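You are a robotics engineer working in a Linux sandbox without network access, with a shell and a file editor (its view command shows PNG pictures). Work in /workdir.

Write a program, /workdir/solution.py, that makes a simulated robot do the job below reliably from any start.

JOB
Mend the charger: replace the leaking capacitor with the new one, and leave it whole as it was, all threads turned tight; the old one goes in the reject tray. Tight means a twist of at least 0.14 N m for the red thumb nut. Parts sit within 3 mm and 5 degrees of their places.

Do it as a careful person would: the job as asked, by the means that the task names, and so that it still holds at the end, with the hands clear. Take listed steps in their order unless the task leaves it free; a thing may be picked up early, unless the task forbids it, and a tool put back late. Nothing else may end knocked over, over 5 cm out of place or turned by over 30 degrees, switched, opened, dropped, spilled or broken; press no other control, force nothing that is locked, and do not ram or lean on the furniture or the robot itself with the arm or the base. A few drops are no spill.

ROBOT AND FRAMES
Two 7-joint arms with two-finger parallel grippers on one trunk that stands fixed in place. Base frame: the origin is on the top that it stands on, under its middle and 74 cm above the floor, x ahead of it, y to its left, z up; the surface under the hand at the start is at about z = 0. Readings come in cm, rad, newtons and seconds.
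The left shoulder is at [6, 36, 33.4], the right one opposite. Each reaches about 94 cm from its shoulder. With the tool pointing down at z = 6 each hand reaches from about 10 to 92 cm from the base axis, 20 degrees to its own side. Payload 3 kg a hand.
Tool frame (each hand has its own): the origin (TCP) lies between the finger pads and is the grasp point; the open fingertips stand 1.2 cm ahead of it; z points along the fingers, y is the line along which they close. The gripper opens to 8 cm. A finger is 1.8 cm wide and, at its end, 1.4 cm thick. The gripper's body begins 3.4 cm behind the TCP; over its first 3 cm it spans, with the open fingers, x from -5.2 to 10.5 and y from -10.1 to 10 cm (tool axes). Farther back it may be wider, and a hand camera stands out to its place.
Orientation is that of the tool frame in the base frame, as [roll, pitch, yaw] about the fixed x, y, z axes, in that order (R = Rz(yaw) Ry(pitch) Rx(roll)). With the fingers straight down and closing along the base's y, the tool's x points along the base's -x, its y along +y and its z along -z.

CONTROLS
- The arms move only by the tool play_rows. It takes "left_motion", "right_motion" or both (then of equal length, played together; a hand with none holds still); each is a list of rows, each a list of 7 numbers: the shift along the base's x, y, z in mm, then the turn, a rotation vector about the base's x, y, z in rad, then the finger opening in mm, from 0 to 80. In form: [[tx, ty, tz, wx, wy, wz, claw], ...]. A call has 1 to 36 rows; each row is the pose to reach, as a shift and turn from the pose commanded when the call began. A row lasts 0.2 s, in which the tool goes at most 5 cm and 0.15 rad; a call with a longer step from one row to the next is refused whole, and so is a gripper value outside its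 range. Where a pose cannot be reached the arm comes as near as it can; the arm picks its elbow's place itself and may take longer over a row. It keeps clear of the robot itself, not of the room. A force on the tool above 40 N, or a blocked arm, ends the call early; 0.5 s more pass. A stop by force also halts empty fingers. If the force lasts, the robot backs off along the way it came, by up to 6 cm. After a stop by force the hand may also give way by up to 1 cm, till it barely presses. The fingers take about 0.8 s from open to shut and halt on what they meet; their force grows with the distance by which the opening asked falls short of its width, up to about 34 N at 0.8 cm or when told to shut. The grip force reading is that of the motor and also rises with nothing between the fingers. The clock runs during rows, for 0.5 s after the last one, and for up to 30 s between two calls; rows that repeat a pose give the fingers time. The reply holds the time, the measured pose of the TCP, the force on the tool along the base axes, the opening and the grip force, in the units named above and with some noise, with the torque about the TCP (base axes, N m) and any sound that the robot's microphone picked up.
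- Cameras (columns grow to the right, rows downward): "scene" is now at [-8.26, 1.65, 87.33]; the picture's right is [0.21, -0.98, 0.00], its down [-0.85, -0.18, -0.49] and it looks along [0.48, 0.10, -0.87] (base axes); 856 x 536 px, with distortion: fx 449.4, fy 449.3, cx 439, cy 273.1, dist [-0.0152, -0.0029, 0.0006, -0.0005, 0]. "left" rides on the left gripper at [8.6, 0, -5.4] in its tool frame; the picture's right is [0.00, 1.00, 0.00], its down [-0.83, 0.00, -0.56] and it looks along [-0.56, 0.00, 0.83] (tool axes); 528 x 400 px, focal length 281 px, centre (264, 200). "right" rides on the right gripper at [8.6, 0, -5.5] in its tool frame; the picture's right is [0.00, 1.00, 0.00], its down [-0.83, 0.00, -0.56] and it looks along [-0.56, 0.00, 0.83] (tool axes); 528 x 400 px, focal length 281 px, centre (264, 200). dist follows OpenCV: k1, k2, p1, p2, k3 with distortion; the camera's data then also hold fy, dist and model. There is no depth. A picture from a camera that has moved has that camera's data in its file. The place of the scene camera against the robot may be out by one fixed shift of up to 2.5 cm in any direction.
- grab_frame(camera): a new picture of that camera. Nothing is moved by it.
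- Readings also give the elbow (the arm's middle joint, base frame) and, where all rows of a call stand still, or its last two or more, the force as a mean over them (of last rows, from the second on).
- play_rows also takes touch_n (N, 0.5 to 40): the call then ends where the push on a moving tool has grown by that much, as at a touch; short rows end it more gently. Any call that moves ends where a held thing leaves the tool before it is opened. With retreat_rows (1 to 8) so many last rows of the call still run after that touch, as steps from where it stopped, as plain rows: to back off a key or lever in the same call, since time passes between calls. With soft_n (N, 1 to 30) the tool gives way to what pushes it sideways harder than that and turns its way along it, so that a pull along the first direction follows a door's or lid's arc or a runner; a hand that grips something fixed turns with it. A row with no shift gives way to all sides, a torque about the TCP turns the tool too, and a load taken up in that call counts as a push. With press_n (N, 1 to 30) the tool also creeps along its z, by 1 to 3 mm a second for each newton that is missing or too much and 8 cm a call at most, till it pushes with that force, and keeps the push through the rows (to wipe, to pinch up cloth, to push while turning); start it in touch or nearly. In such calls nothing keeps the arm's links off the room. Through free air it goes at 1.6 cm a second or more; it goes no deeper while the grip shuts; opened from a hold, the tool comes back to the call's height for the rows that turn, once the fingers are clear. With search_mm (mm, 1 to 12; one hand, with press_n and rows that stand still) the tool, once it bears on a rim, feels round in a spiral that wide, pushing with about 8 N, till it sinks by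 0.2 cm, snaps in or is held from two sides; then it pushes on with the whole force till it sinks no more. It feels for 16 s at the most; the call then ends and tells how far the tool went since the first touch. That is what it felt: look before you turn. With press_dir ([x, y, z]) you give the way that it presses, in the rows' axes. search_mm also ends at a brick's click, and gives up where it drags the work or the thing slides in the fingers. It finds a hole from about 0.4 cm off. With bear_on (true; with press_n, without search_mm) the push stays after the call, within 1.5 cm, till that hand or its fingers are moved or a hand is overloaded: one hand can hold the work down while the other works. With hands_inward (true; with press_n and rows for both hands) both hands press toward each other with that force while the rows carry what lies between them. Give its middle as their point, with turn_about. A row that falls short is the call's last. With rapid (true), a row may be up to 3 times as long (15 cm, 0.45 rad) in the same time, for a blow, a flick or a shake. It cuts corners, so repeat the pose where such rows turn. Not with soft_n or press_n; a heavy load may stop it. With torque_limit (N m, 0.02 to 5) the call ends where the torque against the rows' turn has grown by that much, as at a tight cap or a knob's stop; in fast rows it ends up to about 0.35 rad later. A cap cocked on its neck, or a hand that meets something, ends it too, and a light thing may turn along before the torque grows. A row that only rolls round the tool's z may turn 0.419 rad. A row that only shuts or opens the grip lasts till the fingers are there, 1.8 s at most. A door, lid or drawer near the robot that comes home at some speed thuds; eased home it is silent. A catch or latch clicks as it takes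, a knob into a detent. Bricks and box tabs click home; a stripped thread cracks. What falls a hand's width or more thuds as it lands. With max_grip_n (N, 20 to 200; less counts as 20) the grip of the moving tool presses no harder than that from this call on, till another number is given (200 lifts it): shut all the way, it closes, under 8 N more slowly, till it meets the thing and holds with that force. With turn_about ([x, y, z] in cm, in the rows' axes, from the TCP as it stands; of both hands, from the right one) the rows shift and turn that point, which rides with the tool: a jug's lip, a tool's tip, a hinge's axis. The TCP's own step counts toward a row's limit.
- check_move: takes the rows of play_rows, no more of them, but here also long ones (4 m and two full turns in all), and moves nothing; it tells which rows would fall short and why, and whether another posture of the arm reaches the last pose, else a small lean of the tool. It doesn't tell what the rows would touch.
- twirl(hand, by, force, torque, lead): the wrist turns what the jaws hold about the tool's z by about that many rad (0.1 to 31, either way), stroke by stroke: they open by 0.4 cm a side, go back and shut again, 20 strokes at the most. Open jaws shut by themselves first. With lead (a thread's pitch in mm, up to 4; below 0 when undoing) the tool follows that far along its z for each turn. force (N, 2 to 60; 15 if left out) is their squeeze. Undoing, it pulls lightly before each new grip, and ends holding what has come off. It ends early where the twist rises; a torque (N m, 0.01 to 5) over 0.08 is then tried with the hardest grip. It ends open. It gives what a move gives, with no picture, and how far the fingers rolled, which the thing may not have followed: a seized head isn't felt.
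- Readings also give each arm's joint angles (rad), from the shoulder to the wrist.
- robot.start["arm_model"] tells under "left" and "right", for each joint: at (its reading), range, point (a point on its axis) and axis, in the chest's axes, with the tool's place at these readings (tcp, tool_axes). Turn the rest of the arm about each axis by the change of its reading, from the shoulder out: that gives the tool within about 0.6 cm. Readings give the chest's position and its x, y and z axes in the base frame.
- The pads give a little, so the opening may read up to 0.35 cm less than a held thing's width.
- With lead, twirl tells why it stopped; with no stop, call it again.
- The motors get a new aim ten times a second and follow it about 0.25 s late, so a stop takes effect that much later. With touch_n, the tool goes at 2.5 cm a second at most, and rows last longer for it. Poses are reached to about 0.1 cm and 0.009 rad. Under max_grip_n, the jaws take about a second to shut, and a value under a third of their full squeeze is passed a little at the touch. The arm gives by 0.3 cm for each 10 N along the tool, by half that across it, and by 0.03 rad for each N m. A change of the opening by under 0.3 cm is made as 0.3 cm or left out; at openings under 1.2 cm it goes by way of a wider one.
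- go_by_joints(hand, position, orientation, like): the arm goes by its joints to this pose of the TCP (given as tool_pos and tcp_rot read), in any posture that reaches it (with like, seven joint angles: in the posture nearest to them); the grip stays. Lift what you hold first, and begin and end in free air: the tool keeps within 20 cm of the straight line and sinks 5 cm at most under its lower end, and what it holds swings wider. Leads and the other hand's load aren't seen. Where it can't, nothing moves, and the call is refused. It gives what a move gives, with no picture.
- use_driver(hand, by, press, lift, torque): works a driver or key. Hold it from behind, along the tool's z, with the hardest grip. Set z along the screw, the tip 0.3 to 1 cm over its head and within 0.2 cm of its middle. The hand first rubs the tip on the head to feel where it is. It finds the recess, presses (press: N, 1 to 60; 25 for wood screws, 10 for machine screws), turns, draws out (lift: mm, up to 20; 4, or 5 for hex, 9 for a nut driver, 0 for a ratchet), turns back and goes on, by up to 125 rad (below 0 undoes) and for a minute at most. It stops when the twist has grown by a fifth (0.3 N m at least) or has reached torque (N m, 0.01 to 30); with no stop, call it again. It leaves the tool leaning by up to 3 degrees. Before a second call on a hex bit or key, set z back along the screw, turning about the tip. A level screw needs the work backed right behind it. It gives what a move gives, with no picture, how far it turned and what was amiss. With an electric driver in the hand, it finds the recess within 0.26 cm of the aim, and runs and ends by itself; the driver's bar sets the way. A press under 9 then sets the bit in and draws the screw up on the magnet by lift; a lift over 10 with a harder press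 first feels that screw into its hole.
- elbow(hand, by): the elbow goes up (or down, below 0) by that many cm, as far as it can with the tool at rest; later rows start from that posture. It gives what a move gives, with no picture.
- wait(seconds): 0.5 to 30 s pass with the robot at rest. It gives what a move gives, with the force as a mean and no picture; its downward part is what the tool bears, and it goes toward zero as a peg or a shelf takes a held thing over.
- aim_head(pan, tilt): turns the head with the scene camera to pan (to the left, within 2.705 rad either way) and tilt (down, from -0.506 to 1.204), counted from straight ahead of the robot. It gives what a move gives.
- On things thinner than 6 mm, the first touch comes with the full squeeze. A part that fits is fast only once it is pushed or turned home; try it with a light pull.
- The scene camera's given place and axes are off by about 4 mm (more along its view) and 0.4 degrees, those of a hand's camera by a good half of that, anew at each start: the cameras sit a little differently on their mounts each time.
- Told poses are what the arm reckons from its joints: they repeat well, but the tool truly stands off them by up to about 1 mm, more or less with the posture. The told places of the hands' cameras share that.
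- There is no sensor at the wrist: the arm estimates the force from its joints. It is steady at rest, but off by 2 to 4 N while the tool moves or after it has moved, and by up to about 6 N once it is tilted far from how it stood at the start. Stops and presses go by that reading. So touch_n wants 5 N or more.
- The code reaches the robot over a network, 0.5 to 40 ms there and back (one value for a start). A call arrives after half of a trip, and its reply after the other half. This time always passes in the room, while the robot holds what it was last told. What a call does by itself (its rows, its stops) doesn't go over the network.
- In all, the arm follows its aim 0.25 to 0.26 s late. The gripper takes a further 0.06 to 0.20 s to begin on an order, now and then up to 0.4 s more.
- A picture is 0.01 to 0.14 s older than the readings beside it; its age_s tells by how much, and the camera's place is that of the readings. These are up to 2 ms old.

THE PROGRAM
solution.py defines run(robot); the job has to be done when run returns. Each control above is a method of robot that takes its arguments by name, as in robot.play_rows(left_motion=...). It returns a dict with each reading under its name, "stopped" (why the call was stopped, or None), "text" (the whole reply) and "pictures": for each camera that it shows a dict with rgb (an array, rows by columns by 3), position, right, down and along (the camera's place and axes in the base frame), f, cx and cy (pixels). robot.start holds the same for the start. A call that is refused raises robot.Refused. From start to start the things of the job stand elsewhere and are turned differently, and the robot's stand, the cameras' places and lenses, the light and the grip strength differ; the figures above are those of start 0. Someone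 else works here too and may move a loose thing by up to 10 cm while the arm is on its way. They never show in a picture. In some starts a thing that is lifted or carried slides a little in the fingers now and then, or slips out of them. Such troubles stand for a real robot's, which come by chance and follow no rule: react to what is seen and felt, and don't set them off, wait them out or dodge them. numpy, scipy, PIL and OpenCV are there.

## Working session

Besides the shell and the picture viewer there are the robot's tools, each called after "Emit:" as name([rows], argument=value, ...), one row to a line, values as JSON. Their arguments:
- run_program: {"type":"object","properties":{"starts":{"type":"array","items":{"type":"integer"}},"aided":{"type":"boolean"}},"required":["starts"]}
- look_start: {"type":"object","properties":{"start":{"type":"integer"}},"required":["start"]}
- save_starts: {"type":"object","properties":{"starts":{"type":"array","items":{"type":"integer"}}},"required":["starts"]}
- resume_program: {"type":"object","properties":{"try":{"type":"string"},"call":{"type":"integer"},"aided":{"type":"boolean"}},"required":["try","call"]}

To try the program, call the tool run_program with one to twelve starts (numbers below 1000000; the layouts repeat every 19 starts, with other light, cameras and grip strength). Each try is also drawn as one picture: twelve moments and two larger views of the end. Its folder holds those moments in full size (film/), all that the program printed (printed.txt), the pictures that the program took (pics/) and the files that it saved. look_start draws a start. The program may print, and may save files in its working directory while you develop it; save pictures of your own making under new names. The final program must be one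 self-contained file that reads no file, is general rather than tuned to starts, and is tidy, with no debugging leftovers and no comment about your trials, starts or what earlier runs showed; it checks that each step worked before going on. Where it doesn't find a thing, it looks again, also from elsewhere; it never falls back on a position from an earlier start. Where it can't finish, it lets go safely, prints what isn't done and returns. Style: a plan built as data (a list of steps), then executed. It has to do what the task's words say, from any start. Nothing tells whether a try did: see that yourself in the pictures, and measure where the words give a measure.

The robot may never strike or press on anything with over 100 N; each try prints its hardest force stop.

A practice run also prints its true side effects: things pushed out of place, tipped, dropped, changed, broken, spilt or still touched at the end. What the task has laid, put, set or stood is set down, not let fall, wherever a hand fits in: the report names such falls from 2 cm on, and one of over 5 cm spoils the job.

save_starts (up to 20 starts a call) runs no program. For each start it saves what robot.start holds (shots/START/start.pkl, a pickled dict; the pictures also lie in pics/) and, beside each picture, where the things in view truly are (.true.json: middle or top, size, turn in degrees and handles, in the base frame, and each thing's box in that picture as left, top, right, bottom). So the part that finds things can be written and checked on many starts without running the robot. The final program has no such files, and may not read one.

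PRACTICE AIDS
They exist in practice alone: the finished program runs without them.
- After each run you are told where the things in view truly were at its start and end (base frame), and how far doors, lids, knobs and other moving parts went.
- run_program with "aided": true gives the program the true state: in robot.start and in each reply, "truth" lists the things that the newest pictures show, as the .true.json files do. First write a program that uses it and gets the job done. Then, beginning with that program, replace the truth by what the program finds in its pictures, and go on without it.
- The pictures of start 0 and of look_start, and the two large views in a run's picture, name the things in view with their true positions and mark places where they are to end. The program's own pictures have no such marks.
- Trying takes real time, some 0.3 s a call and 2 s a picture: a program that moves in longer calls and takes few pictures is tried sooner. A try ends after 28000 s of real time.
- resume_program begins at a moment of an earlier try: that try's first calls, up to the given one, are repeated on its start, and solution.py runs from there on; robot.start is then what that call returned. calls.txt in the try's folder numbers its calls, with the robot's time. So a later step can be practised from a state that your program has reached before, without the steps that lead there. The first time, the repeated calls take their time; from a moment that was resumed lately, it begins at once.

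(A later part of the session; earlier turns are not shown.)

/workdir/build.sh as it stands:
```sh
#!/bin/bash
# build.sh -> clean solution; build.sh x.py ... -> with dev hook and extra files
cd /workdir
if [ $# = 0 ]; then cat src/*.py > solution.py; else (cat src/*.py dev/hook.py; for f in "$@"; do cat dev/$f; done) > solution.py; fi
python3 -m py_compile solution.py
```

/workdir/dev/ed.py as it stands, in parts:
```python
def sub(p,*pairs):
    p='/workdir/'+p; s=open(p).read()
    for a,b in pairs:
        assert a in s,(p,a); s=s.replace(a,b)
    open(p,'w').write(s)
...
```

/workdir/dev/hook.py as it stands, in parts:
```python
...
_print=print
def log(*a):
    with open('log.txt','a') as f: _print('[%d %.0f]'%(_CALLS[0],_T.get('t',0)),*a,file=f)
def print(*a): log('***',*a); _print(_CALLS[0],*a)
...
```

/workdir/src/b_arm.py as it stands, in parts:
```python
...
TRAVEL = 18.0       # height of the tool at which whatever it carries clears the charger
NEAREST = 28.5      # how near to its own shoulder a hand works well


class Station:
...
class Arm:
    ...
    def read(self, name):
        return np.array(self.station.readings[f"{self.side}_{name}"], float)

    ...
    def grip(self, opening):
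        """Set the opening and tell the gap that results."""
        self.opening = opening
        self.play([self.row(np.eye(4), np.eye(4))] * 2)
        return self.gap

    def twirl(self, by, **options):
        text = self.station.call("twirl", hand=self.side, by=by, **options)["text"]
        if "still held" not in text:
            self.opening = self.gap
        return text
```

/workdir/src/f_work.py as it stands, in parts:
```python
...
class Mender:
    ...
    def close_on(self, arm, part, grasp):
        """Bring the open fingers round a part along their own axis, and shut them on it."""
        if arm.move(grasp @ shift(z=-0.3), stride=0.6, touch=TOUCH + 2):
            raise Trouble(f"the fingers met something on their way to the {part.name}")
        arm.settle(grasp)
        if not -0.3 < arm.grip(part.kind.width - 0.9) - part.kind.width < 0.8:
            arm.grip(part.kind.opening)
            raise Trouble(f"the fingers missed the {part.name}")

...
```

```bash
cd /workdir && cat src/e_find.py src/g_plan.py dev/hook.py dev/state.py dev/ed.py
```

```text
# ---------------------------------------------------------------- spotting parts

ON_BENCH = (0.7, 0.7, 0, 0, 0, 0.15)
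ANYWHERE = (0.7, 0.7, 0.7, 0.1, 0.1, 0.15)
BASES = (((0, 0), 6.5), ((6, 36), 11.5), ((6, -36), 11.5))
CELL, CORNER = 0.5, np.array([-4.0, -40.0])
GRID = CORNER + CELL * np.dstack(np.meshgrid(np.arange(140), np.arange(210), indexing="ij"))


def footing(pose):
    """The level frame at the origin of a pose."""
    return shift(*place_of(pose))


def blobs(view, colour):
    """The convex outlines of the patches of a colour."""
    mask = (view.mask(colour) & ~view.hidden).view(np.uint8)
    mask = cv2.morphologyEx(mask, cv2.MORPH_OPEN, np.ones((2, 2), np.uint8))
    contours, _ = cv2.findContours(mask, cv2.RETR_LIST, cv2.CHAIN_APPROX_SIMPLE)
    return [cv2.convexHull(contour)[:, 0].astype(np.float32) for contour in contours
            if cv2.contourArea(contour) > 40 and cv2.contourArea(contour, True) < 0]


def centroid(polygon):
    moments = cv2.moments(polygon)
    return np.array([moments["m10"], moments["m01"]]) / max(moments["m00"], 1e-6)


def guesses(view, kind, floors):
    """Rough poses in which a part would cover one of the blobs of its colour.

    floors holds the levels that it may lie on, each with a mask of where that level is.
    """
    colour, index = kind.mark

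    def shape(pose):
        pixels = np.clip(view.project(carry(pose, kind.patches[index].corners)), -5000, 5000)
        return pixels[hull_of(pixels)].astype(np.float32)

    for blob, rest, (floor, extent) in itertools.product(blobs(view, colour), kind.rests, floors):
        middle = carry(rest, kind.patches[index].corners).mean(axis=0)
        spot, area = view.at_level(centroid(blob), floor + middle[2]), cv2.contourArea(blob)
        if not values_at(extent, spot[None], beyond=False)[0]:
            continue
        poses = [level(*spot, yaw) @ shift(*-middle) @ rest for yaw in np.arange(0, math.pi, deg(7.5))]
        if not 0.4 < area / max(cv2.contourArea(shape(poses[0])), 1.0) < 2.5:
            continue
        common = np.array([cv2.intersectConvexConvex(blob, shape(pose))[0] for pose in poses])
        overlap = common / (area + np.array([cv2.contourArea(shape(pose)) for pose in poses]) - common)
        if overlap.max() > 0.5:
            yield from with_ends_swapped(kind, poses[overlap.argmax()], spot)


def with_ends_swapped(kind, pose, middle):
    """A pose and, where that looks different, the same turned end for end."""
    yield pose
    if kind.period > math.pi or abs(pose[2, 2]) < 0.5:
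        yield shift(*middle) @ turn(z=math.pi) @ shift(*-middle) @ pose


def shape_of(thing, riders):
    """The patches of a thing and of the parts that ride on it."""
    return thing.kind.patches + [patch._replace(corners=carry(part.offset, patch.corners))
                                 for part in riders for patch in part.kind.patches]


class Bench:
    """What is known of the bench: the things of the job, and where there is room."""

    def __init__(self):
        self.charger, self.tray = Part("charger", CHARGER), Part("reject tray", TRAY)
        self.parts = {name: Part(name, kind, seat) for name, (kind, seat) in STACK.items()}
        for part in self.parts.values():
            if part.kind is not NEW_CAPACITOR:
                part.carrier, part.offset = self.charger, part.seat
        self.heights = np.full(GRID.shape[:2], 30.0, np.float32)

    def riders(self, thing):
        return [part for part in self.parts.values() if part.carrier is thing]

    def placed(self):
        """The things whose places on the bench or the charger are known."""
        return [thing for thing in (self.charger, self.tray, *self.parts.values())
                if thing.offset is not None and not isinstance(thing.carrier, Arm)]

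    def floors(self):
        """The levels that a part may have fallen on: the low parts of the bench, and the tops of things."""
        tops = [(solid[:, 2].max(), cells_under(solid, margin=2)) for thing in self.placed()
                if thing is not self.tray for solid in thing.solids]
        return [(0.0, self.relief() < 10)] + tops

    def recognise(self, thing, view, fallen=False):
        """The pose in which the view shows a thing, or None; a fallen one may lie on top of others."""
        patches, last = shape_of(thing, self.riders(thing)), thing.pose
        twins = [part.middle for part in self.placed() if part.kind is thing.kind and part is not thing]

        def best(poses):
            fits = [fit(patches, pose, [view], ANYWHERE if fallen else ON_BENCH, footing(pose)) for pose in poses]
            fits = [found for found in fits if all(np.linalg.norm(twin - middle_of(thing.kind, found.pose)) > 1.4
                                                   for twin in twins)]
            return max(fits, key=lambda found: found.support, default=Fit(None, 0.0, None))

        found = best([] if last is None else with_ends_swapped(thing.kind, last, thing.middle))
        if found.support < 0.75:
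            floors = self.floors() if fallen else [(0.0, np.ones(GRID.shape[:2], bool))]
            found = max(found, best(guesses(view, thing.kind, floors)), key=lambda found: found.support)
        if found.support < (0.6 if fallen else 0.5):
            return None
        reversed_ = last is not None and abs(wrap(yaw_of(found.pose) - yaw_of(last))) > math.pi / 2
        return found.pose @ turn(z=math.pi) if reversed_ and thing.kind is GUARD else found.pose

    def note(self, view):
        """Lower the height map wherever the view shows free air with the mat behind it."""
        bare = view.bare_mat()
        for z in (0, 1, 2, 3, 4, 5, 7, 10):
            free = view.read(bare, view.project(np.dstack([GRID, np.full(GRID.shape[:2], z)])))
            self.heights[free] = np.minimum(self.heights[free], z)

    def relief(self, without=None):
        """The height map, with the known things drawn in at their present places.

        Views from above cannot bound the height of narrow things such as leads; they count as low.
        """
        wide = cv2.morphologyEx(self.heights, cv2.MORPH_OPEN, np.ones((15, 15), np.uint8))
        heights = cv2.dilate(np.maximum(wide, np.minimum(self.heights, 2.5)), np.ones((3, 3), np.uint8))
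        solids = [(thing, solid) for thing in self.placed() for solid in thing.solids]
        for _, solid in solids:
            heights[cells_under(solid, margin=3)] = 0
        for centre, radius in BASES:
            heights[np.linalg.norm(GRID - centre, axis=2) < radius] = 30
        return piled_up(heights, [solid for thing, solid in solids if thing is not without])


def cells_under(solid, margin):
    mask = np.zeros(GRID.shape[:2], np.uint8)
    cells = ((solid[hull_of(solid[:, :2]), :2] - CORNER) / CELL).round().astype(np.int32)
    cv2.fillConvexPoly(mask, cells[:, ::-1].copy(), 1)
    return cv2.dilate(mask, np.ones((3, 3), np.uint8), iterations=margin) > 0


def piled_up(relief, solids):
    for solid in solids:
        relief = np.maximum(relief, cells_under(solid, margin=1) * (solid[:, 2].max() + 0.2))
    return relief


def values_at(layer, points, beyond):
    """What a map of the bench holds under the points."""
    cells = ((points[:, :2] - CORNER) / CELL).round().astype(int)
    inside = ((cells >= 0) & (cells < layer.shape)).all(axis=1)
    return np.where(inside, layer[tuple((cells * inside[:, None]).T)], beyond)


def is_above(relief, points):
    """Whether all the points lie clear of a height map."""
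    return bool((values_at(relief, points, beyond=np.inf) <= np.maximum(points[:, 2], 0)).all())


# ---------------------------------------------------------------- the plan

Step = namedtuple("Step", "words action part", defaults=(None,))

PLAN = [
    Step("look over the bench", Mender.survey),
    Step("measure the camera's mount", Mender.calibrate),
    Step("choose where to put the parts down", Mender.share_out_the_mat),
    Step("undo the first thumb nut", Mender.take_off, "first nut"),
    Step("undo the second thumb nut", Mender.take_off, "second nut"),
    Step("lift off the guard", Mender.take_off, "guard"),
    Step("lift off the first sleeve", Mender.take_off, "first sleeve"),
    Step("lift off the second sleeve", Mender.take_off, "second sleeve"),
    Step("lift off the board", Mender.take_off, "board"),
    Step("put the leaking capacitor in the reject tray", Mender.discard, "old capacitor"),
    Step("plug in the new capacitor", Mender.plug_in, "new capacitor"),
    Step("put the board back", Mender.put_back, "board"),
    Step("put the second sleeve back", Mender.put_back, "second sleeve"),
    Step("put the first sleeve back", Mender.put_back, "first sleeve"),
    Step("put the guard back", Mender.put_back, "guard"),
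    Step("turn the second thumb nut tight", Mender.screw_on, "second nut"),
    Step("turn the first thumb nut tight", Mender.screw_on, "first nut"),
    Step("take the hands away", Mender.stand_back),
]
TRIES = 4


def carry_out(mender, step):
    """Do one step, trying again after a trouble; tell whether it is done."""
    for attempt in range(TRIES):
        try:
            if attempt:
                mender.recover()
            step.action(mender, *([step.part] if step.part else []))
            return True
        except Trouble as trouble:
            print(f"While trying to {step.words}: {trouble}.")
    return False


def run(robot):
    mender = Mender(robot)
    for number, step in enumerate(PLAN):
        if not carry_out(mender, step):
            print("Not done: " + "; ".join(left.words for left in PLAN[number:-1]) + ".")
            return
    print("The charger is mended.")

# ---- dev hook
import pickle as _pk, time as _time, sys as _sys, traceback as _tb, base64 as _b64
np.set_printoptions(precision=2, suppress=True, linewidth=170)
_N=[0]; _CALLS=[0]; _T={}
NAMES={'charger':'charger','reject tray':'reject tray','old capacitor':'leaking capacitor','new capacitor':'new capacitor','board':'regulator board','guard':'slotted guard','first sleeve':'spacer sleeve','second sleeve':'spacer sleeve','first nut':'red thumb nut','second nut':'red thumb nut'}
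def extra(r):
    std=('t:','left_','right_','chest','head pan','left joints','right joints')
    return ' | '.join(l for l in r['text'].split('\n') if l and not l.startswith(std))
_print=print
def log(*a):
    with open('log.txt','a') as f: _print('[%d %.0f]'%(_CALLS[0],_T.get('t',0)),*a,file=f)
def print(*a): log('***',*a); _print(_CALLS[0],*a)
_call=Station.call
def _dev_call(self,control,**k):
    _CALLS[0]+=1; r=_call(self,control,**k); _T['t']=self.readings['t']; _T['st']=self
    if control=='grab_frame': _T['truth']=r.get('truth')
    elif control!='check_move' and (r.get('stopped') or 'heard' in r['text'] or control=='twirl' or 'press_n' in k or 'out of reach' in r['text']):
        h=k.get('hand') or ('left' if 'left_motion' in k else 'right')
        log('  ',control,'z%.2f'%r[h+'_tool_pos'][2],'F',r[h+'_contact_force'],'gap',r[h+'_finger_gap'],extra(r).replace('the force on the tool changed by as much as was asked','TOUCH').split('; the commanded pose')[0][:300],'T%s'%r[h+'_torque'] if control=='twirl' else '')
    return r
Station.call=_dev_call
_look=Arm.look
def _dev_look(self):
    v=_look(self); _N[0]+=1; f=_sys._getframe(1); pic=self.station.readings['pictures'][self.side]
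    tag='/'.join(g.function for g in __import__('inspect').stack(0)[1:5])
    d=dict(pic={k:x for k,x in pic.items() if k!='rgb'},side=self.side,pose=self.pose,gap=self.gap,mount=self.mount.copy(),white=self.white,truth=_T.get('truth'),t=_T['t'],call=_CALLS[0],tag=tag,step=_T.get('step'),state=snap(_T['m']) if 'm' in _T else None,png=cv2.imencode('.png',pic['rgb'])[1])
    _pk.dump(d,open('v%03d.pkl'%_N[0],'wb'))
    return v
Arm.look=_dev_look
def err(part):
    if part.offset is None: return 'unknown'
    m=carry(part.pose,[0,-3.2,5.6]) if part.kind is CHARGER else part.middle
    ts=[t for t in _T.get('truth') or [] if t['name']==NAMES[part.name] and 'centre' in t]
    s='%s yaw%.1f tilt%.1f'%(m,math.degrees(yaw_of(part.pose)),math.degrees(math.acos(np.clip(part.pose[2,2],-1,1))))
    if ts:
        t=min(ts,key=lambda t:np.linalg.norm(m-t['centre'])); s+=' err%s true %s/%s'%(m-t['centre'],t['yaw'],t['tilt'])
    return s
def after(name,say):
    f=getattr(Mender,name)
    def g(self,*a,**k):
        r=f(self,*a,**k); log('  ',name,say(self,r,*a)); return r
    setattr(Mender,name,g)
def holdof(p):
    h=FLIP@p.offset if abs(p.offset[2,2])>.5 else p.offset; return 'hold%s rot%s'%(place_of(p.offset),np.degrees(turn_of(h)).round(1))
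after('find',lambda m,r,p:p.name+' '+err(p))
after('gauge',lambda m,r,p,*a:holdof(p)+' s%.2f '%_T['sup']+err(p))
after('triangulate',lambda m,r,p:p.name+' s%.2f '%_T['sup']+err(p))
after('share_out_the_mat',lambda m,r:str({n[:8]:p.parking is not None and (*place_of(p.parking)[:2].round().astype(int).tolist(),round(math.degrees(yaw_of(p.parking)))) for n,p in m.bench.parts.items()}))
after('take',lambda m,r,a,p:holdof(p)+' gap%.2f'%a.gap)
def things(m): return {'charger':m.bench.charger,'reject tray':m.bench.tray,**m.bench.parts}
_fit=fit
def fit(*a,**k):
    r=_fit(*a,**k); _T['sup']=r.support; return r
after('slide_home',lambda m,r,p:'%s left %.2f F%s'%(p.name,r,m.right.read('contact_force')))
def snap(m,full=False):
    nm=lambda c:None if c is None else getattr(c,'side',None) or c.name
    return dict(things={k:(nm(p.carrier),p.offset) for k,p in things(m).items()},parking={k:p.parking for k,p in things(m).items()},heights=m.bench.heights.astype(np.uint8) if full else None,arms={a.side:(a.mount,a.white,a.opening,nm(a.load)) for a in(m.left,m.right)})
def restore(m,s):
    by={**things(m),'left':m.left,'right':m.right,None:None}
    for k,(c,o) in s['things'].items(): by[k].carrier,by[k].offset,by[k].parking=by[c],o,s['parking'][k]
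    for k,(mo,w,op,l) in s['arms'].items(): a=by[k]; a.mount,a.white,a.opening,a.load=mo,w,op,by[l]
    m.bench.heights=s['heights'].astype(np.float32)
def resumed(robot):
    S=_pk.loads(__import__('zlib').decompress(_b64.b64decode(STATE))); robot.start['arm_model']=S['arm_model']; m=_T['m']=Mender(robot); restore(m,S['state']); _CALLS[0]=S['call']
    return m
_carry_out=carry_out
def carry_out(m,step):
    _T['m']=m; i=_T['step']=PLAN.index(step)
    _pk.dump(dict(state=snap(m,True),call=_CALLS[0],arm_model=m.right.station.readings['arm_model']),open('s%02d.pkl'%i,'wb'))
    log('STEP',i,step.words,'j',m.right.read('joint angles')[[0,1,2,6]].round(1))
    return _carry_out(m,step)
def steps(m,a,b=None):
    for s in PLAN[a:b]:
        if not carry_out(m,s): return print('gave up')
_run=run
def guarded(f,*a):
    try: f(*a)
    except Exception as e: log(_tb.format_exc()); print('CRASH',repr(e)[:200],_tb.extract_tb(e.__traceback__)[-1][1:3])
def run(robot): guarded(_run,robot)
# state.py RUN STEP -> dev/st.py with the state embedded; prints the call to resume at
import sys,pickle,base64,zlib
r,i=sys.argv[1],int(sys.argv[2]); S=pickle.load(open('%s/s%02d.pkl'%(r,i),'rb'))
open('/workdir/dev/st.py','w').write('STATE=%r\n'%base64.b64encode(zlib.compress(pickle.dumps(S)))); print('resume',r,'call',S['call'])
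def sub(p,*pairs):
    p='/workdir/'+p; s=open(p).read()
    for a,b in pairs:
        assert a in s,(p,a); s=s.replace(a,b)
    open(p,'w').write(s)
def between(p,a,b,new):
    p='/workdir/'+p; s=open(p).read(); i=s.index(a); j=s.index(b,i+1) if b else len(s); open(p,'w').write(s[:i]+new+s[j:])
```

```bash
cd /workdir && ./build.sh full.py && wc -l solution.py
```

```text
1355 solution.py
```

Emit:
run_program(starts=[2,0,16,13,3,9], aided=true)

```text
start 2: the program ran to its end; ended at 233 s after 77 calls; force stops 0; side effects: none; picture: runs/021_start2/film.png
truly, at the start (base frame, cm): regulator board middle [32.8, 15.0, 7.9], turned -90.0 degrees; slotted guard middle [32.8, 15.0, 9.5], turned -90.0 degrees; new capacitor middle [25.0, -8.4, 1.5], turned 135.0 degrees; red thumb nut middle [32.8, 20.8, 10.9], turned -90.0 degrees; red thumb nut middle [32.8, 9.2, 10.9], turned -90.0 degrees; leaking capacitor middle [32.8, 15.0, 4.2], turned -90.0 degrees; reject tray top [41.8, -3.3, 0.4], turned 97.0 degrees; charger middle [36.0, 15.0, 5.6], turned -90.0 degrees; charger leaflet middle [59.4, 10.4, 13.3], turned -90.0 degrees; wiring chart middle [64.9, -48.0, 13.3], turned -90.0 degrees; reject tray middle [41.8, -3.3, 1.4], turned -83.0 degrees; red plug middle [36.3, -26.2, 0.7], turned -20.0 degrees
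truly, at the end (base frame, cm): regulator board middle [32.8, 14.9, 7.9], turned -90.0 degrees; spacer sleeve middle [32.8, 9.1, 8.5], turned -90.0 degrees; slotted guard middle [32.8, 14.9, 9.5], turned -90.0 degrees; new capacitor middle [25.0, -8.4, 1.5], turned 135.0 degrees; red thumb nut middle [32.8, 20.7, 10.9], turned -90.0 degrees; red thumb nut middle [32.8, 9.1, 11.4], turned -77.0 degrees; leaking capacitor middle [32.8, 14.9, 4.2], turned -90.0 degrees; reject tray top [41.8, -3.3, 0.4], turned 97.0 degrees; yellow plug middle [32.6, -23.4, 0.7], turned -20.0 degrees; black plug middle [28.7, -24.2, 0.7], turned -20.0 degrees; red plug middle [36.3, -26.2, 0.7], turned -20.0 degrees; reject tray middle [41.8, -3.3, 1.4], turned -83.0 degrees; white plug middle [25.0, -25.4, 0.7], turned -20.0 degrees; capacitor holder middle [19.2, 8.4, 0.6], turned -92.0 degrees; charger middle [36.0, 14.9, 5.6], turned -90.0 degrees; charger leaflet middle [59.4, 10.4, 13.3], turned -90.0 degrees
56 While trying to undo the first thumb nut: the first nut was not seen in the fingers.
63 While trying to undo the first thumb nut: the first nut was not seen in the fingers.
70 While trying to undo the first thumb nut: the first nut was not seen in the fingers.
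77 While trying to undo the first thumb nut: the first nut was not seen in the fingers.
77 Not done: undo the first thumb nut; undo the second thumb nut; lift off the guard; lift off the first sleeve; lift off the second sleeve; lift off the board; put the leaking capacitor in the reject tray; plug in the new capacitor; put the board back; put the second sleeve back; put the first sleeve back; put the guard back; turn the second thumb nut tight; turn the first thumb nut tight.

start 0: the program ran to its end; ended at 235 s after 73 calls; force stops 0; side effects: none; picture: runs/021_start0/film.png
truly, at the start (base frame, cm): regulator board middle [32.8, 15.0, 7.9], turned -90.0 degrees; slotted guard middle [32.8, 15.0, 9.5], turned -90.0 degrees; new capacitor middle [24.1, 18.1, 1.5], turned 151.0 degrees; red thumb nut middle [32.8, 20.8, 10.9], turned -90.0 degrees; red thumb nut middle [32.8, 9.2, 10.9], turned -90.0 degrees; leaking capacitor middle [32.8, 15.0, 4.2], turned -90.0 degrees; reject tray top [38.5, -1.2, 0.4], turned 97.0 degrees; charger leaflet middle [56.7, 16.7, 13.3], turned -89.0 degrees; reject tray middle [38.5, -1.2, 1.4], turned -83.0 degrees; charger middle [36.0, 15.0, 5.6], turned -90.0 degrees; red plug middle [36.3, -26.2, 0.7], turned -20.0 degrees; yellow plug middle [32.6, -23.4, 0.7], turned -20.0 degrees; capacitor holder middle [25.1, 0.4, 0.6], turned -119.0 degrees; black plug middle [28.7, -24.2, 0.7], turned -20.0 degrees
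truly, at the end (base frame, cm): regulator board middle [32.8, 15.0, 7.9], turned -90.0 degrees; slotted guard middle [32.8, 15.0, 9.5], turned -90.0 degrees; new capacitor middle [24.1, 18.1, 1.5], turned 151.0 degrees; red thumb nut middle [32.8, 20.8, 10.9], turned -90.0 degrees; red thumb nut middle [32.8, 9.2, 11.4], turned -29.0 degrees; leaking capacitor middle [32.8, 15.0, 4.2], turned -90.0 degrees; reject tray top [38.5, -1.2, 0.4], turned 97.0 degrees; capacitor holder middle [25.1, 0.4, 0.6], turned -119.0 degrees; reject tray middle [38.5, -1.2, 1.4], turned -83.0 degrees; white plug middle [25.0, -25.4, 0.7], turned -20.0 degrees; charger middle [36.0, 15.0, 5.6], turned -90.0 degrees; charger leaflet middle [56.7, 16.7, 13.3], turned -89.0 degrees
52 While trying to undo the first thumb nut: the first nut was not seen in the fingers.
59 While trying to undo the first thumb nut: the first nut was not seen in the fingers.
66 While trying to undo the first thumb nut: the first nut was not seen in the fingers.
73 While trying to undo the first thumb nut: the first nut was not seen in the fingers.
73 Not done: undo the first thumb nut; undo the second thumb nut; lift off the guard; lift off the first sleeve; lift off the second sleeve; lift off the board; put the leaking capacitor in the reject tray; plug in the new capacitor; put the board back; put the second sleeve back; put the first sleeve back; put the guard back; turn the second thumb nut tight; turn the first thumb nut tight.

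start 16: the program ran to its end; ended at 229 s after 69 calls; force stops 0; side effects: none; picture: runs/021_start16/film.png
truly, at the start (base frame, cm): regulator board middle [22.8, 20.0, 7.9], turned -90.0 degrees; slotted guard middle [22.8, 20.0, 9.5], turned -90.0 degrees; new capacitor middle [11.3, 17.3, 1.5], turned -106.0 degrees; red thumb nut middle [22.8, 25.8, 10.9], turned -90.0 degrees; red thumb nut middle [22.8, 14.2, 10.9], turned -90.0 degrees; leaking capacitor middle [22.8, 20.0, 4.2], turned -90.0 degrees; reject tray top [27.9, -0.5, 0.4], turned 86.0 degrees; charger leaflet middle [46.4, 26.0, 13.3], turned -87.0 degrees; charger middle [26.0, 20.0, 5.6], turned -90.0 degrees; reject tray middle [27.9, -0.5, 1.4], turned -94.0 degrees
truly, at the end (base frame, cm): regulator board middle [22.8, 20.0, 7.9], turned -90.0 degrees; spacer sleeve middle [22.8, 14.2, 8.5], turned -90.0 degrees; slotted guard middle [22.8, 20.0, 9.5], turned -90.0 degrees; new capacitor middle [11.3, 17.3, 1.5], turned -106.0 degrees; red thumb nut middle [22.8, 25.8, 10.9], turned -90.0 degrees; red thumb nut middle [22.8, 14.2, 11.4], turned -5.0 degrees; leaking capacitor middle [22.8, 20.0, 4.2], turned -90.0 degrees; reject tray top [27.9, -0.5, 0.4], turned 86.0 degrees; reject tray middle [27.9, -0.5, 1.4], turned -94.0 degrees; capacitor holder middle [13.9, 6.1, 0.6], turned -91.0 degrees; black plug middle [18.7, -19.2, 0.7], turned -20.0 degrees; charger middle [26.0, 20.0, 5.6], turned -90.0 degrees; white plug middle [15.0, -20.4, 0.7], turned -20.0 degrees; charger leaflet middle [46.4, 26.0, 13.3], turned -87.0 degrees
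48 While trying to undo the first thumb nut: the first nut was not seen in the fingers.
55 While trying to undo the first thumb nut: the first nut was not seen in the fingers.
62 While trying to undo the first thumb nut: the first nut was not seen in the fingers.
69 While trying to undo the first thumb nut: the first nut was not seen in the fingers.
69 Not done: undo the first thumb nut; undo the second thumb nut; lift off the guard; lift off the first sleeve; lift off the second sleeve; lift off the board; put the leaking capacitor in the reject tray; plug in the new capacitor; put the board back; put the second sleeve back; put the first sleeve back; put the guard back; turn the second thumb nut tight; turn the first thumb nut tight.

start 13: the program ran to its end; ended at 239 s after 83 calls; force stops 0; side effects: none; picture: runs/021_start13/film.png
truly, at the start (base frame, cm): regulator board middle [27.8, 25.0, 7.9], turned -90.0 degrees; slotted guard middle [27.8, 25.0, 9.5], turned -90.0 degrees; new capacitor middle [36.6, 43.4, 1.5], turned -31.0 degrees; red thumb nut middle [27.8, 30.8, 10.9], turned -90.0 degrees; red thumb nut middle [27.8, 19.2, 10.9], turned -90.0 degrees; leaking capacitor middle [27.8, 25.0, 4.2], turned -90.0 degrees; reject tray top [32.1, 5.7, 0.4], turned 87.0 degrees; charger leaflet middle [54.2, 20.5, 13.3], turned -100.0 degrees; charger middle [31.0, 25.0, 5.6], turned -90.0 degrees; reject tray middle [32.1, 5.7, 1.4], turned -93.0 degrees
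truly, at the end (base frame, cm): regulator board middle [27.8, 25.0, 7.9], turned -90.0 degrees; spacer sleeve middle [27.8, 19.2, 8.5], turned -90.0 degrees; slotted guard middle [27.8, 25.0, 9.5], turned -90.0 degrees; new capacitor middle [36.6, 43.4, 1.5], turned -31.0 degrees; red thumb nut middle [27.8, 30.8, 10.9], turned -90.0 degrees; red thumb nut middle [27.8, 19.2, 11.4], turned -31.0 degrees; leaking capacitor middle [27.8, 25.0, 4.2], turned -90.0 degrees; reject tray top [32.1, 5.7, 0.4], turned 87.0 degrees; reject tray middle [32.1, 5.7, 1.4], turned -93.0 degrees; yellow plug middle [27.6, -13.4, 0.7], turned -20.0 degrees; red plug middle [31.3, -16.2, 0.7], turned -20.0 degrees; black plug middle [23.7, -14.2, 0.7], turned -20.0 degrees; white plug middle [20.0, -15.4, 0.7], turned -20.0 degrees; charger leaflet middle [54.2, 20.5, 13.3], turned -100.0 degrees; capacitor holder middle [16.5, 15.3, 0.6], turned -105.0 degrees; charger middle [31.0, 25.0, 5.6], turned -90.0 degrees
62 While trying to undo the first thumb nut: the first nut was not seen in the fingers.
69 While trying to undo the first thumb nut: the first nut was not seen in the fingers.
76 While trying to undo the first thumb nut: the first nut was not seen in the fingers.
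83 While trying to undo the first thumb nut: the first nut was not seen in the fingers.
83 Not done: undo the first thumb nut; undo the second thumb nut; lift off the guard; lift off the first sleeve; lift off the second sleeve; lift off the board; put the leaking capacitor in the reject tray; plug in the new capacitor; put the board back; put the second sleeve back; put the first sleeve back; put the guard back; turn the second thumb nut tight; turn the first thumb nut tight.

start 3: the program ran to its end; ended at 233 s after 86 calls; force stops 0; side effects: none; picture: runs/021_start3/film.png
truly, at the start (base frame, cm): regulator board middle [22.8, 15.0, 7.9], turned -90.0 degrees; slotted guard middle [22.8, 15.0, 9.5], turned -90.0 degrees; new capacitor middle [12.1, 14.3, 1.5], turned -30.0 degrees; red thumb nut middle [22.8, 20.8, 10.9], turned -90.0 degrees; red thumb nut middle [22.8, 9.2, 10.9], turned -90.0 degrees; reject tray top [32.5, -3.2, 0.4], turned 93.0 degrees; charger leaflet middle [52.4, 20.7, 13.3], turned -88.0 degrees; reject tray middle [32.5, -3.2, 1.4], turned -87.0 degrees; charger middle [26.0, 15.0, 5.6], turned -90.0 degrees
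truly, at the end (base frame, cm): regulator board middle [22.8, 15.0, 7.9], turned -90.0 degrees; spacer sleeve middle [22.8, 9.2, 8.5], turned -90.0 degrees; slotted guard middle [22.8, 15.0, 9.5], turned -90.0 degrees; new capacitor middle [12.1, 14.3, 1.5], turned -30.0 degrees; red thumb nut middle [22.8, 20.8, 10.9], turned -90.0 degrees; red thumb nut middle [22.8, 9.2, 11.4], turned -6.0 degrees; leaking capacitor middle [22.8, 15.0, 4.2], turned -90.0 degrees; reject tray top [32.5, -3.2, 0.4], turned 93.0 degrees; yellow plug middle [22.6, -23.4, 0.7], turned -20.0 degrees; red plug middle [26.3, -26.2, 0.7], turned -20.0 degrees; black plug middle [18.7, -24.2, 0.7], turned -20.0 degrees; reject tray middle [32.5, -3.2, 1.4], turned -87.0 degrees; white plug middle [15.0, -25.4, 0.7], turned -20.0 degrees; capacitor holder middle [11.5, 2.9, 0.6], turned -80.0 degrees; charger middle [26.0, 15.0, 5.6], turned -90.0 degrees; charger leaflet middle [52.4, 20.7, 13.3], turned -88.0 degrees
65 While trying to undo the first thumb nut: the first nut was not seen in the fingers.
72 While trying to undo the first thumb nut: the first nut was not seen in the fingers.
79 While trying to undo the first thumb nut: the first nut was not seen in the fingers.
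86 While trying to undo the first thumb nut: the first nut was not seen in the fingers.
86 Not done: undo the first thumb nut; undo the second thumb nut; lift off the guard; lift off the first sleeve; lift off the second sleeve; lift off the board; put the leaking capacitor in the reject tray; plug in the new capacitor; put the board back; put the second sleeve back; put the first sleeve back; put the guard back; turn the second thumb nut tight; turn the first thumb nut tight.

start 9: the program ran to its end; ended at 236 s after 86 calls; force stops 0; side effects: none; picture: runs/021_start9/film.png
truly, at the start (base frame, cm): regulator board middle [32.8, 25.0, 7.9], turned -90.0 degrees; slotted guard middle [32.8, 25.0, 9.5], turned -90.0 degrees; new capacitor middle [20.3, 21.4, 1.5], turned 86.0 degrees; red thumb nut middle [32.8, 30.8, 10.9], turned -90.0 degrees; red thumb nut middle [32.8, 19.2, 10.9], turned -90.0 degrees; leaking capacitor middle [32.8, 25.0, 4.2], turned -90.0 degrees; reject tray top [39.5, 6.7, 0.4], turned 72.0 degrees; reject tray middle [39.5, 6.7, 1.4], turned -108.0 degrees; charger leaflet middle [61.2, 26.4, 13.3], turned -93.0 degrees; capacitor holder middle [28.5, 4.9, 0.6], turned -78.0 degrees; red plug middle [36.3, -16.2, 0.7], turned -20.0 degrees; charger middle [36.0, 25.0, 5.6], turned -90.0 degrees; yellow plug middle [32.6, -13.4, 0.7], turned -20.0 degrees; black plug middle [28.7, -14.2, 0.7], turned -20.0 degrees
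truly, at the end (base frame, cm): regulator board middle [32.8, 25.0, 7.9], turned -90.0 degrees; spacer sleeve middle [32.8, 19.2, 8.5], turned -90.0 degrees; slotted guard middle [32.8, 25.0, 9.5], turned -90.0 degrees; new capacitor middle [20.3, 21.4, 1.5], turned 86.0 degrees; red thumb nut middle [32.8, 30.8, 10.9], turned -90.0 degrees; red thumb nut middle [32.8, 19.2, 11.4], turned -30.0 degrees; leaking capacitor middle [32.8, 25.0, 4.2], turned -90.0 degrees; reject tray top [39.5, 6.7, 0.4], turned 72.0 degrees; reject tray middle [39.5, 6.7, 1.4], turned -108.0 degrees; yellow plug middle [32.6, -13.4, 0.7], turned -20.0 degrees; red plug middle [36.3, -16.2, 0.7], turned -20.0 degrees; capacitor holder middle [28.5, 4.9, 0.6], turned -78.0 degrees; black plug middle [28.7, -14.2, 0.7], turned -20.0 degrees; white plug middle [25.0, -15.4, 0.7], turned -20.0 degrees; charger middle [36.0, 25.0, 5.6], turned -90.0 degrees; charger leaflet middle [61.2, 26.4, 13.3], turned -93.0 degrees
65 While trying to undo the first thumb nut: the first nut was not seen in the fingers.
72 While trying to undo the first thumb nut: the first nut was not seen in the fingers.
79 While trying to undo the first thumb nut: the first nut was not seen in the fingers.
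86 While trying to undo the first thumb nut: the first nut was not seen in the fingers.
86 Not done: undo the first thumb nut; undo the second thumb nut; lift off the guard; lift off the first sleeve; lift off the second sleeve; lift off the board; put the leaking capacitor in the reject tray; plug in the new capacitor; put the board back; put the second sleeve back; put the first sleeve back; put the guard back; turn the second thumb nut tight; turn the first thumb nut tight.
```

```bash
cd /workdir && cat runs/021_start2/log.txt | cut -c1-400 | head -30; grep -n "twirl" runs/020_start2/log.txt | head -4 | cut -c1-400; sed -n 44,58p runs/021_start2/calls.txt | cut -c1-200
```

```text
[0 0] STEP 0 look over the bench j [0.2 0.1 0.1 0.3]
[10 16] STEP 1 measure the camera's mount j [ 0.6 -0.7  0.3 -2.3]
[22 33] STEP 2 choose where to put the parts down j [ 0.9  0.2  0.2 -0.5]
[28 33] STEP 3 undo the first thumb nut j [ 0.9  0.2  0.2 -0.5]
[31 37]    find charger [36.12 15.11  5.6 ] yaw89.9 tilt0.0 err[0.12 0.11 0.  ] true -90.0/0
[37 108]    twirl z11.96 F [-0.5, -0.6, 0.8] gap 3.38 fingers rolled: -16.057 | strokes: 6 T[0.01, -0.03, 0.02]
[40 179]    twirl z12.21 F [0.4, -1.0, 0.1] gap 3.38 fingers rolled: -16.057 | strokes: 6 T[0.2, 0.11, -0.02]
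[42 207]    twirl z12.75 F [-0.5, -0.3, -0.1] gap 2.12 fingers rolled: -6.632 | strokes: 3 | stopped: it has come off its thread and is still held T[0.11, -0.11, -0.12]
[56 215] *** While trying to undo the first thumb nut: the first nut was not seen in the fingers.
[63 222] *** While trying to undo the first thumb nut: the first nut was not seen in the fingers.
[70 227] *** While trying to undo the first thumb nut: the first nut was not seen in the fingers.
[77 233] *** While trying to undo the first thumb nut: the first nut was not seen in the fingers.
[77 233] *** Not done: undo the first thumb nut; undo the second thumb nut; lift off the guard; lift off the first sleeve; lift off the second sleeve; lift off the board; put the leaking capacitor in the reject tray; plug in the new capacitor; put the board back; put the second sleeve back; put the first sleeve back; put the guard back; turn the second thumb nut tight; turn the first thumb nut tig
8:[34 115]    twirl z11.99 F [0.2, 0.0, 0.4] gap 3.38 fingers rolled: -16.057 | strokes: 6 T[0.03, 0.04, 0.02]
9:[38 186]    twirl z12.22 F [-0.4, -0.2, 1.6] gap 3.2 fingers rolled: -16.057 | strokes: 6 T[0.08, -0.01, 0.01]
10:[42 256]    twirl z12.89 F [-0.4, -1.9, -1.2] gap 2.02 fingers rolled: -16.057 | strokes: 6 | stopped: it has come off its thread and is still held T[0.28, 0.05, -0.04]
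16:[63 350]    twirl z11.92 F [0.4, -1.0, 0.9] gap 3.42 fingers rolled: -16.057 | strokes: 6 T[0.26, 0.14, 0.06]
44 209.3 s play_rows
45 209.4 s check_move
46 209.4 s check_move
47 209.4 s check_move
48 209.5 s check_move
49 209.5 s check_move
50 209.5 s check_move
51 209.6 s check_move
52 209.6 s check_move
53 209.6 s check_move
54 209.7 s check_move
55 214.8 s play_rows
56 214.8 s grab_frame
57 216.5 s play_rows
58 217.4 s play_rows
```

```bash
cd /workdir && python3 - <<'E'
exec(open('/workdir/dev/ed.py').read())
sub('src/b_arm.py',('''        if "still held" not in text:
            self.opening = self.gap
''','''        self.opening = self.gap - (SQUEEZE if "still held" in text else 0.0)
'''),('NEAREST = 28.5      # how near to its own shoulder a hand works well\n','NEAREST = 28.5      # how near to its own shoulder a hand works well\nSQUEEZE = 0.9       # how far under a part\'s width the fingers are sent to hold it\n'))
sub('src/f_work.py',('arm.grip(part.kind.width - 0.9)','arm.grip(part.kind.width - SQUEEZE)'))
sub('dev/hook.py',("def print(*a): log('***',*a); _print(_CALLS[0],*a)","def print(*a): log('***',*a); _print(_CALLS[0],*[str(x)[:150] for x in a])"))
E
./build.sh full.py
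```

```text
(no output)
```

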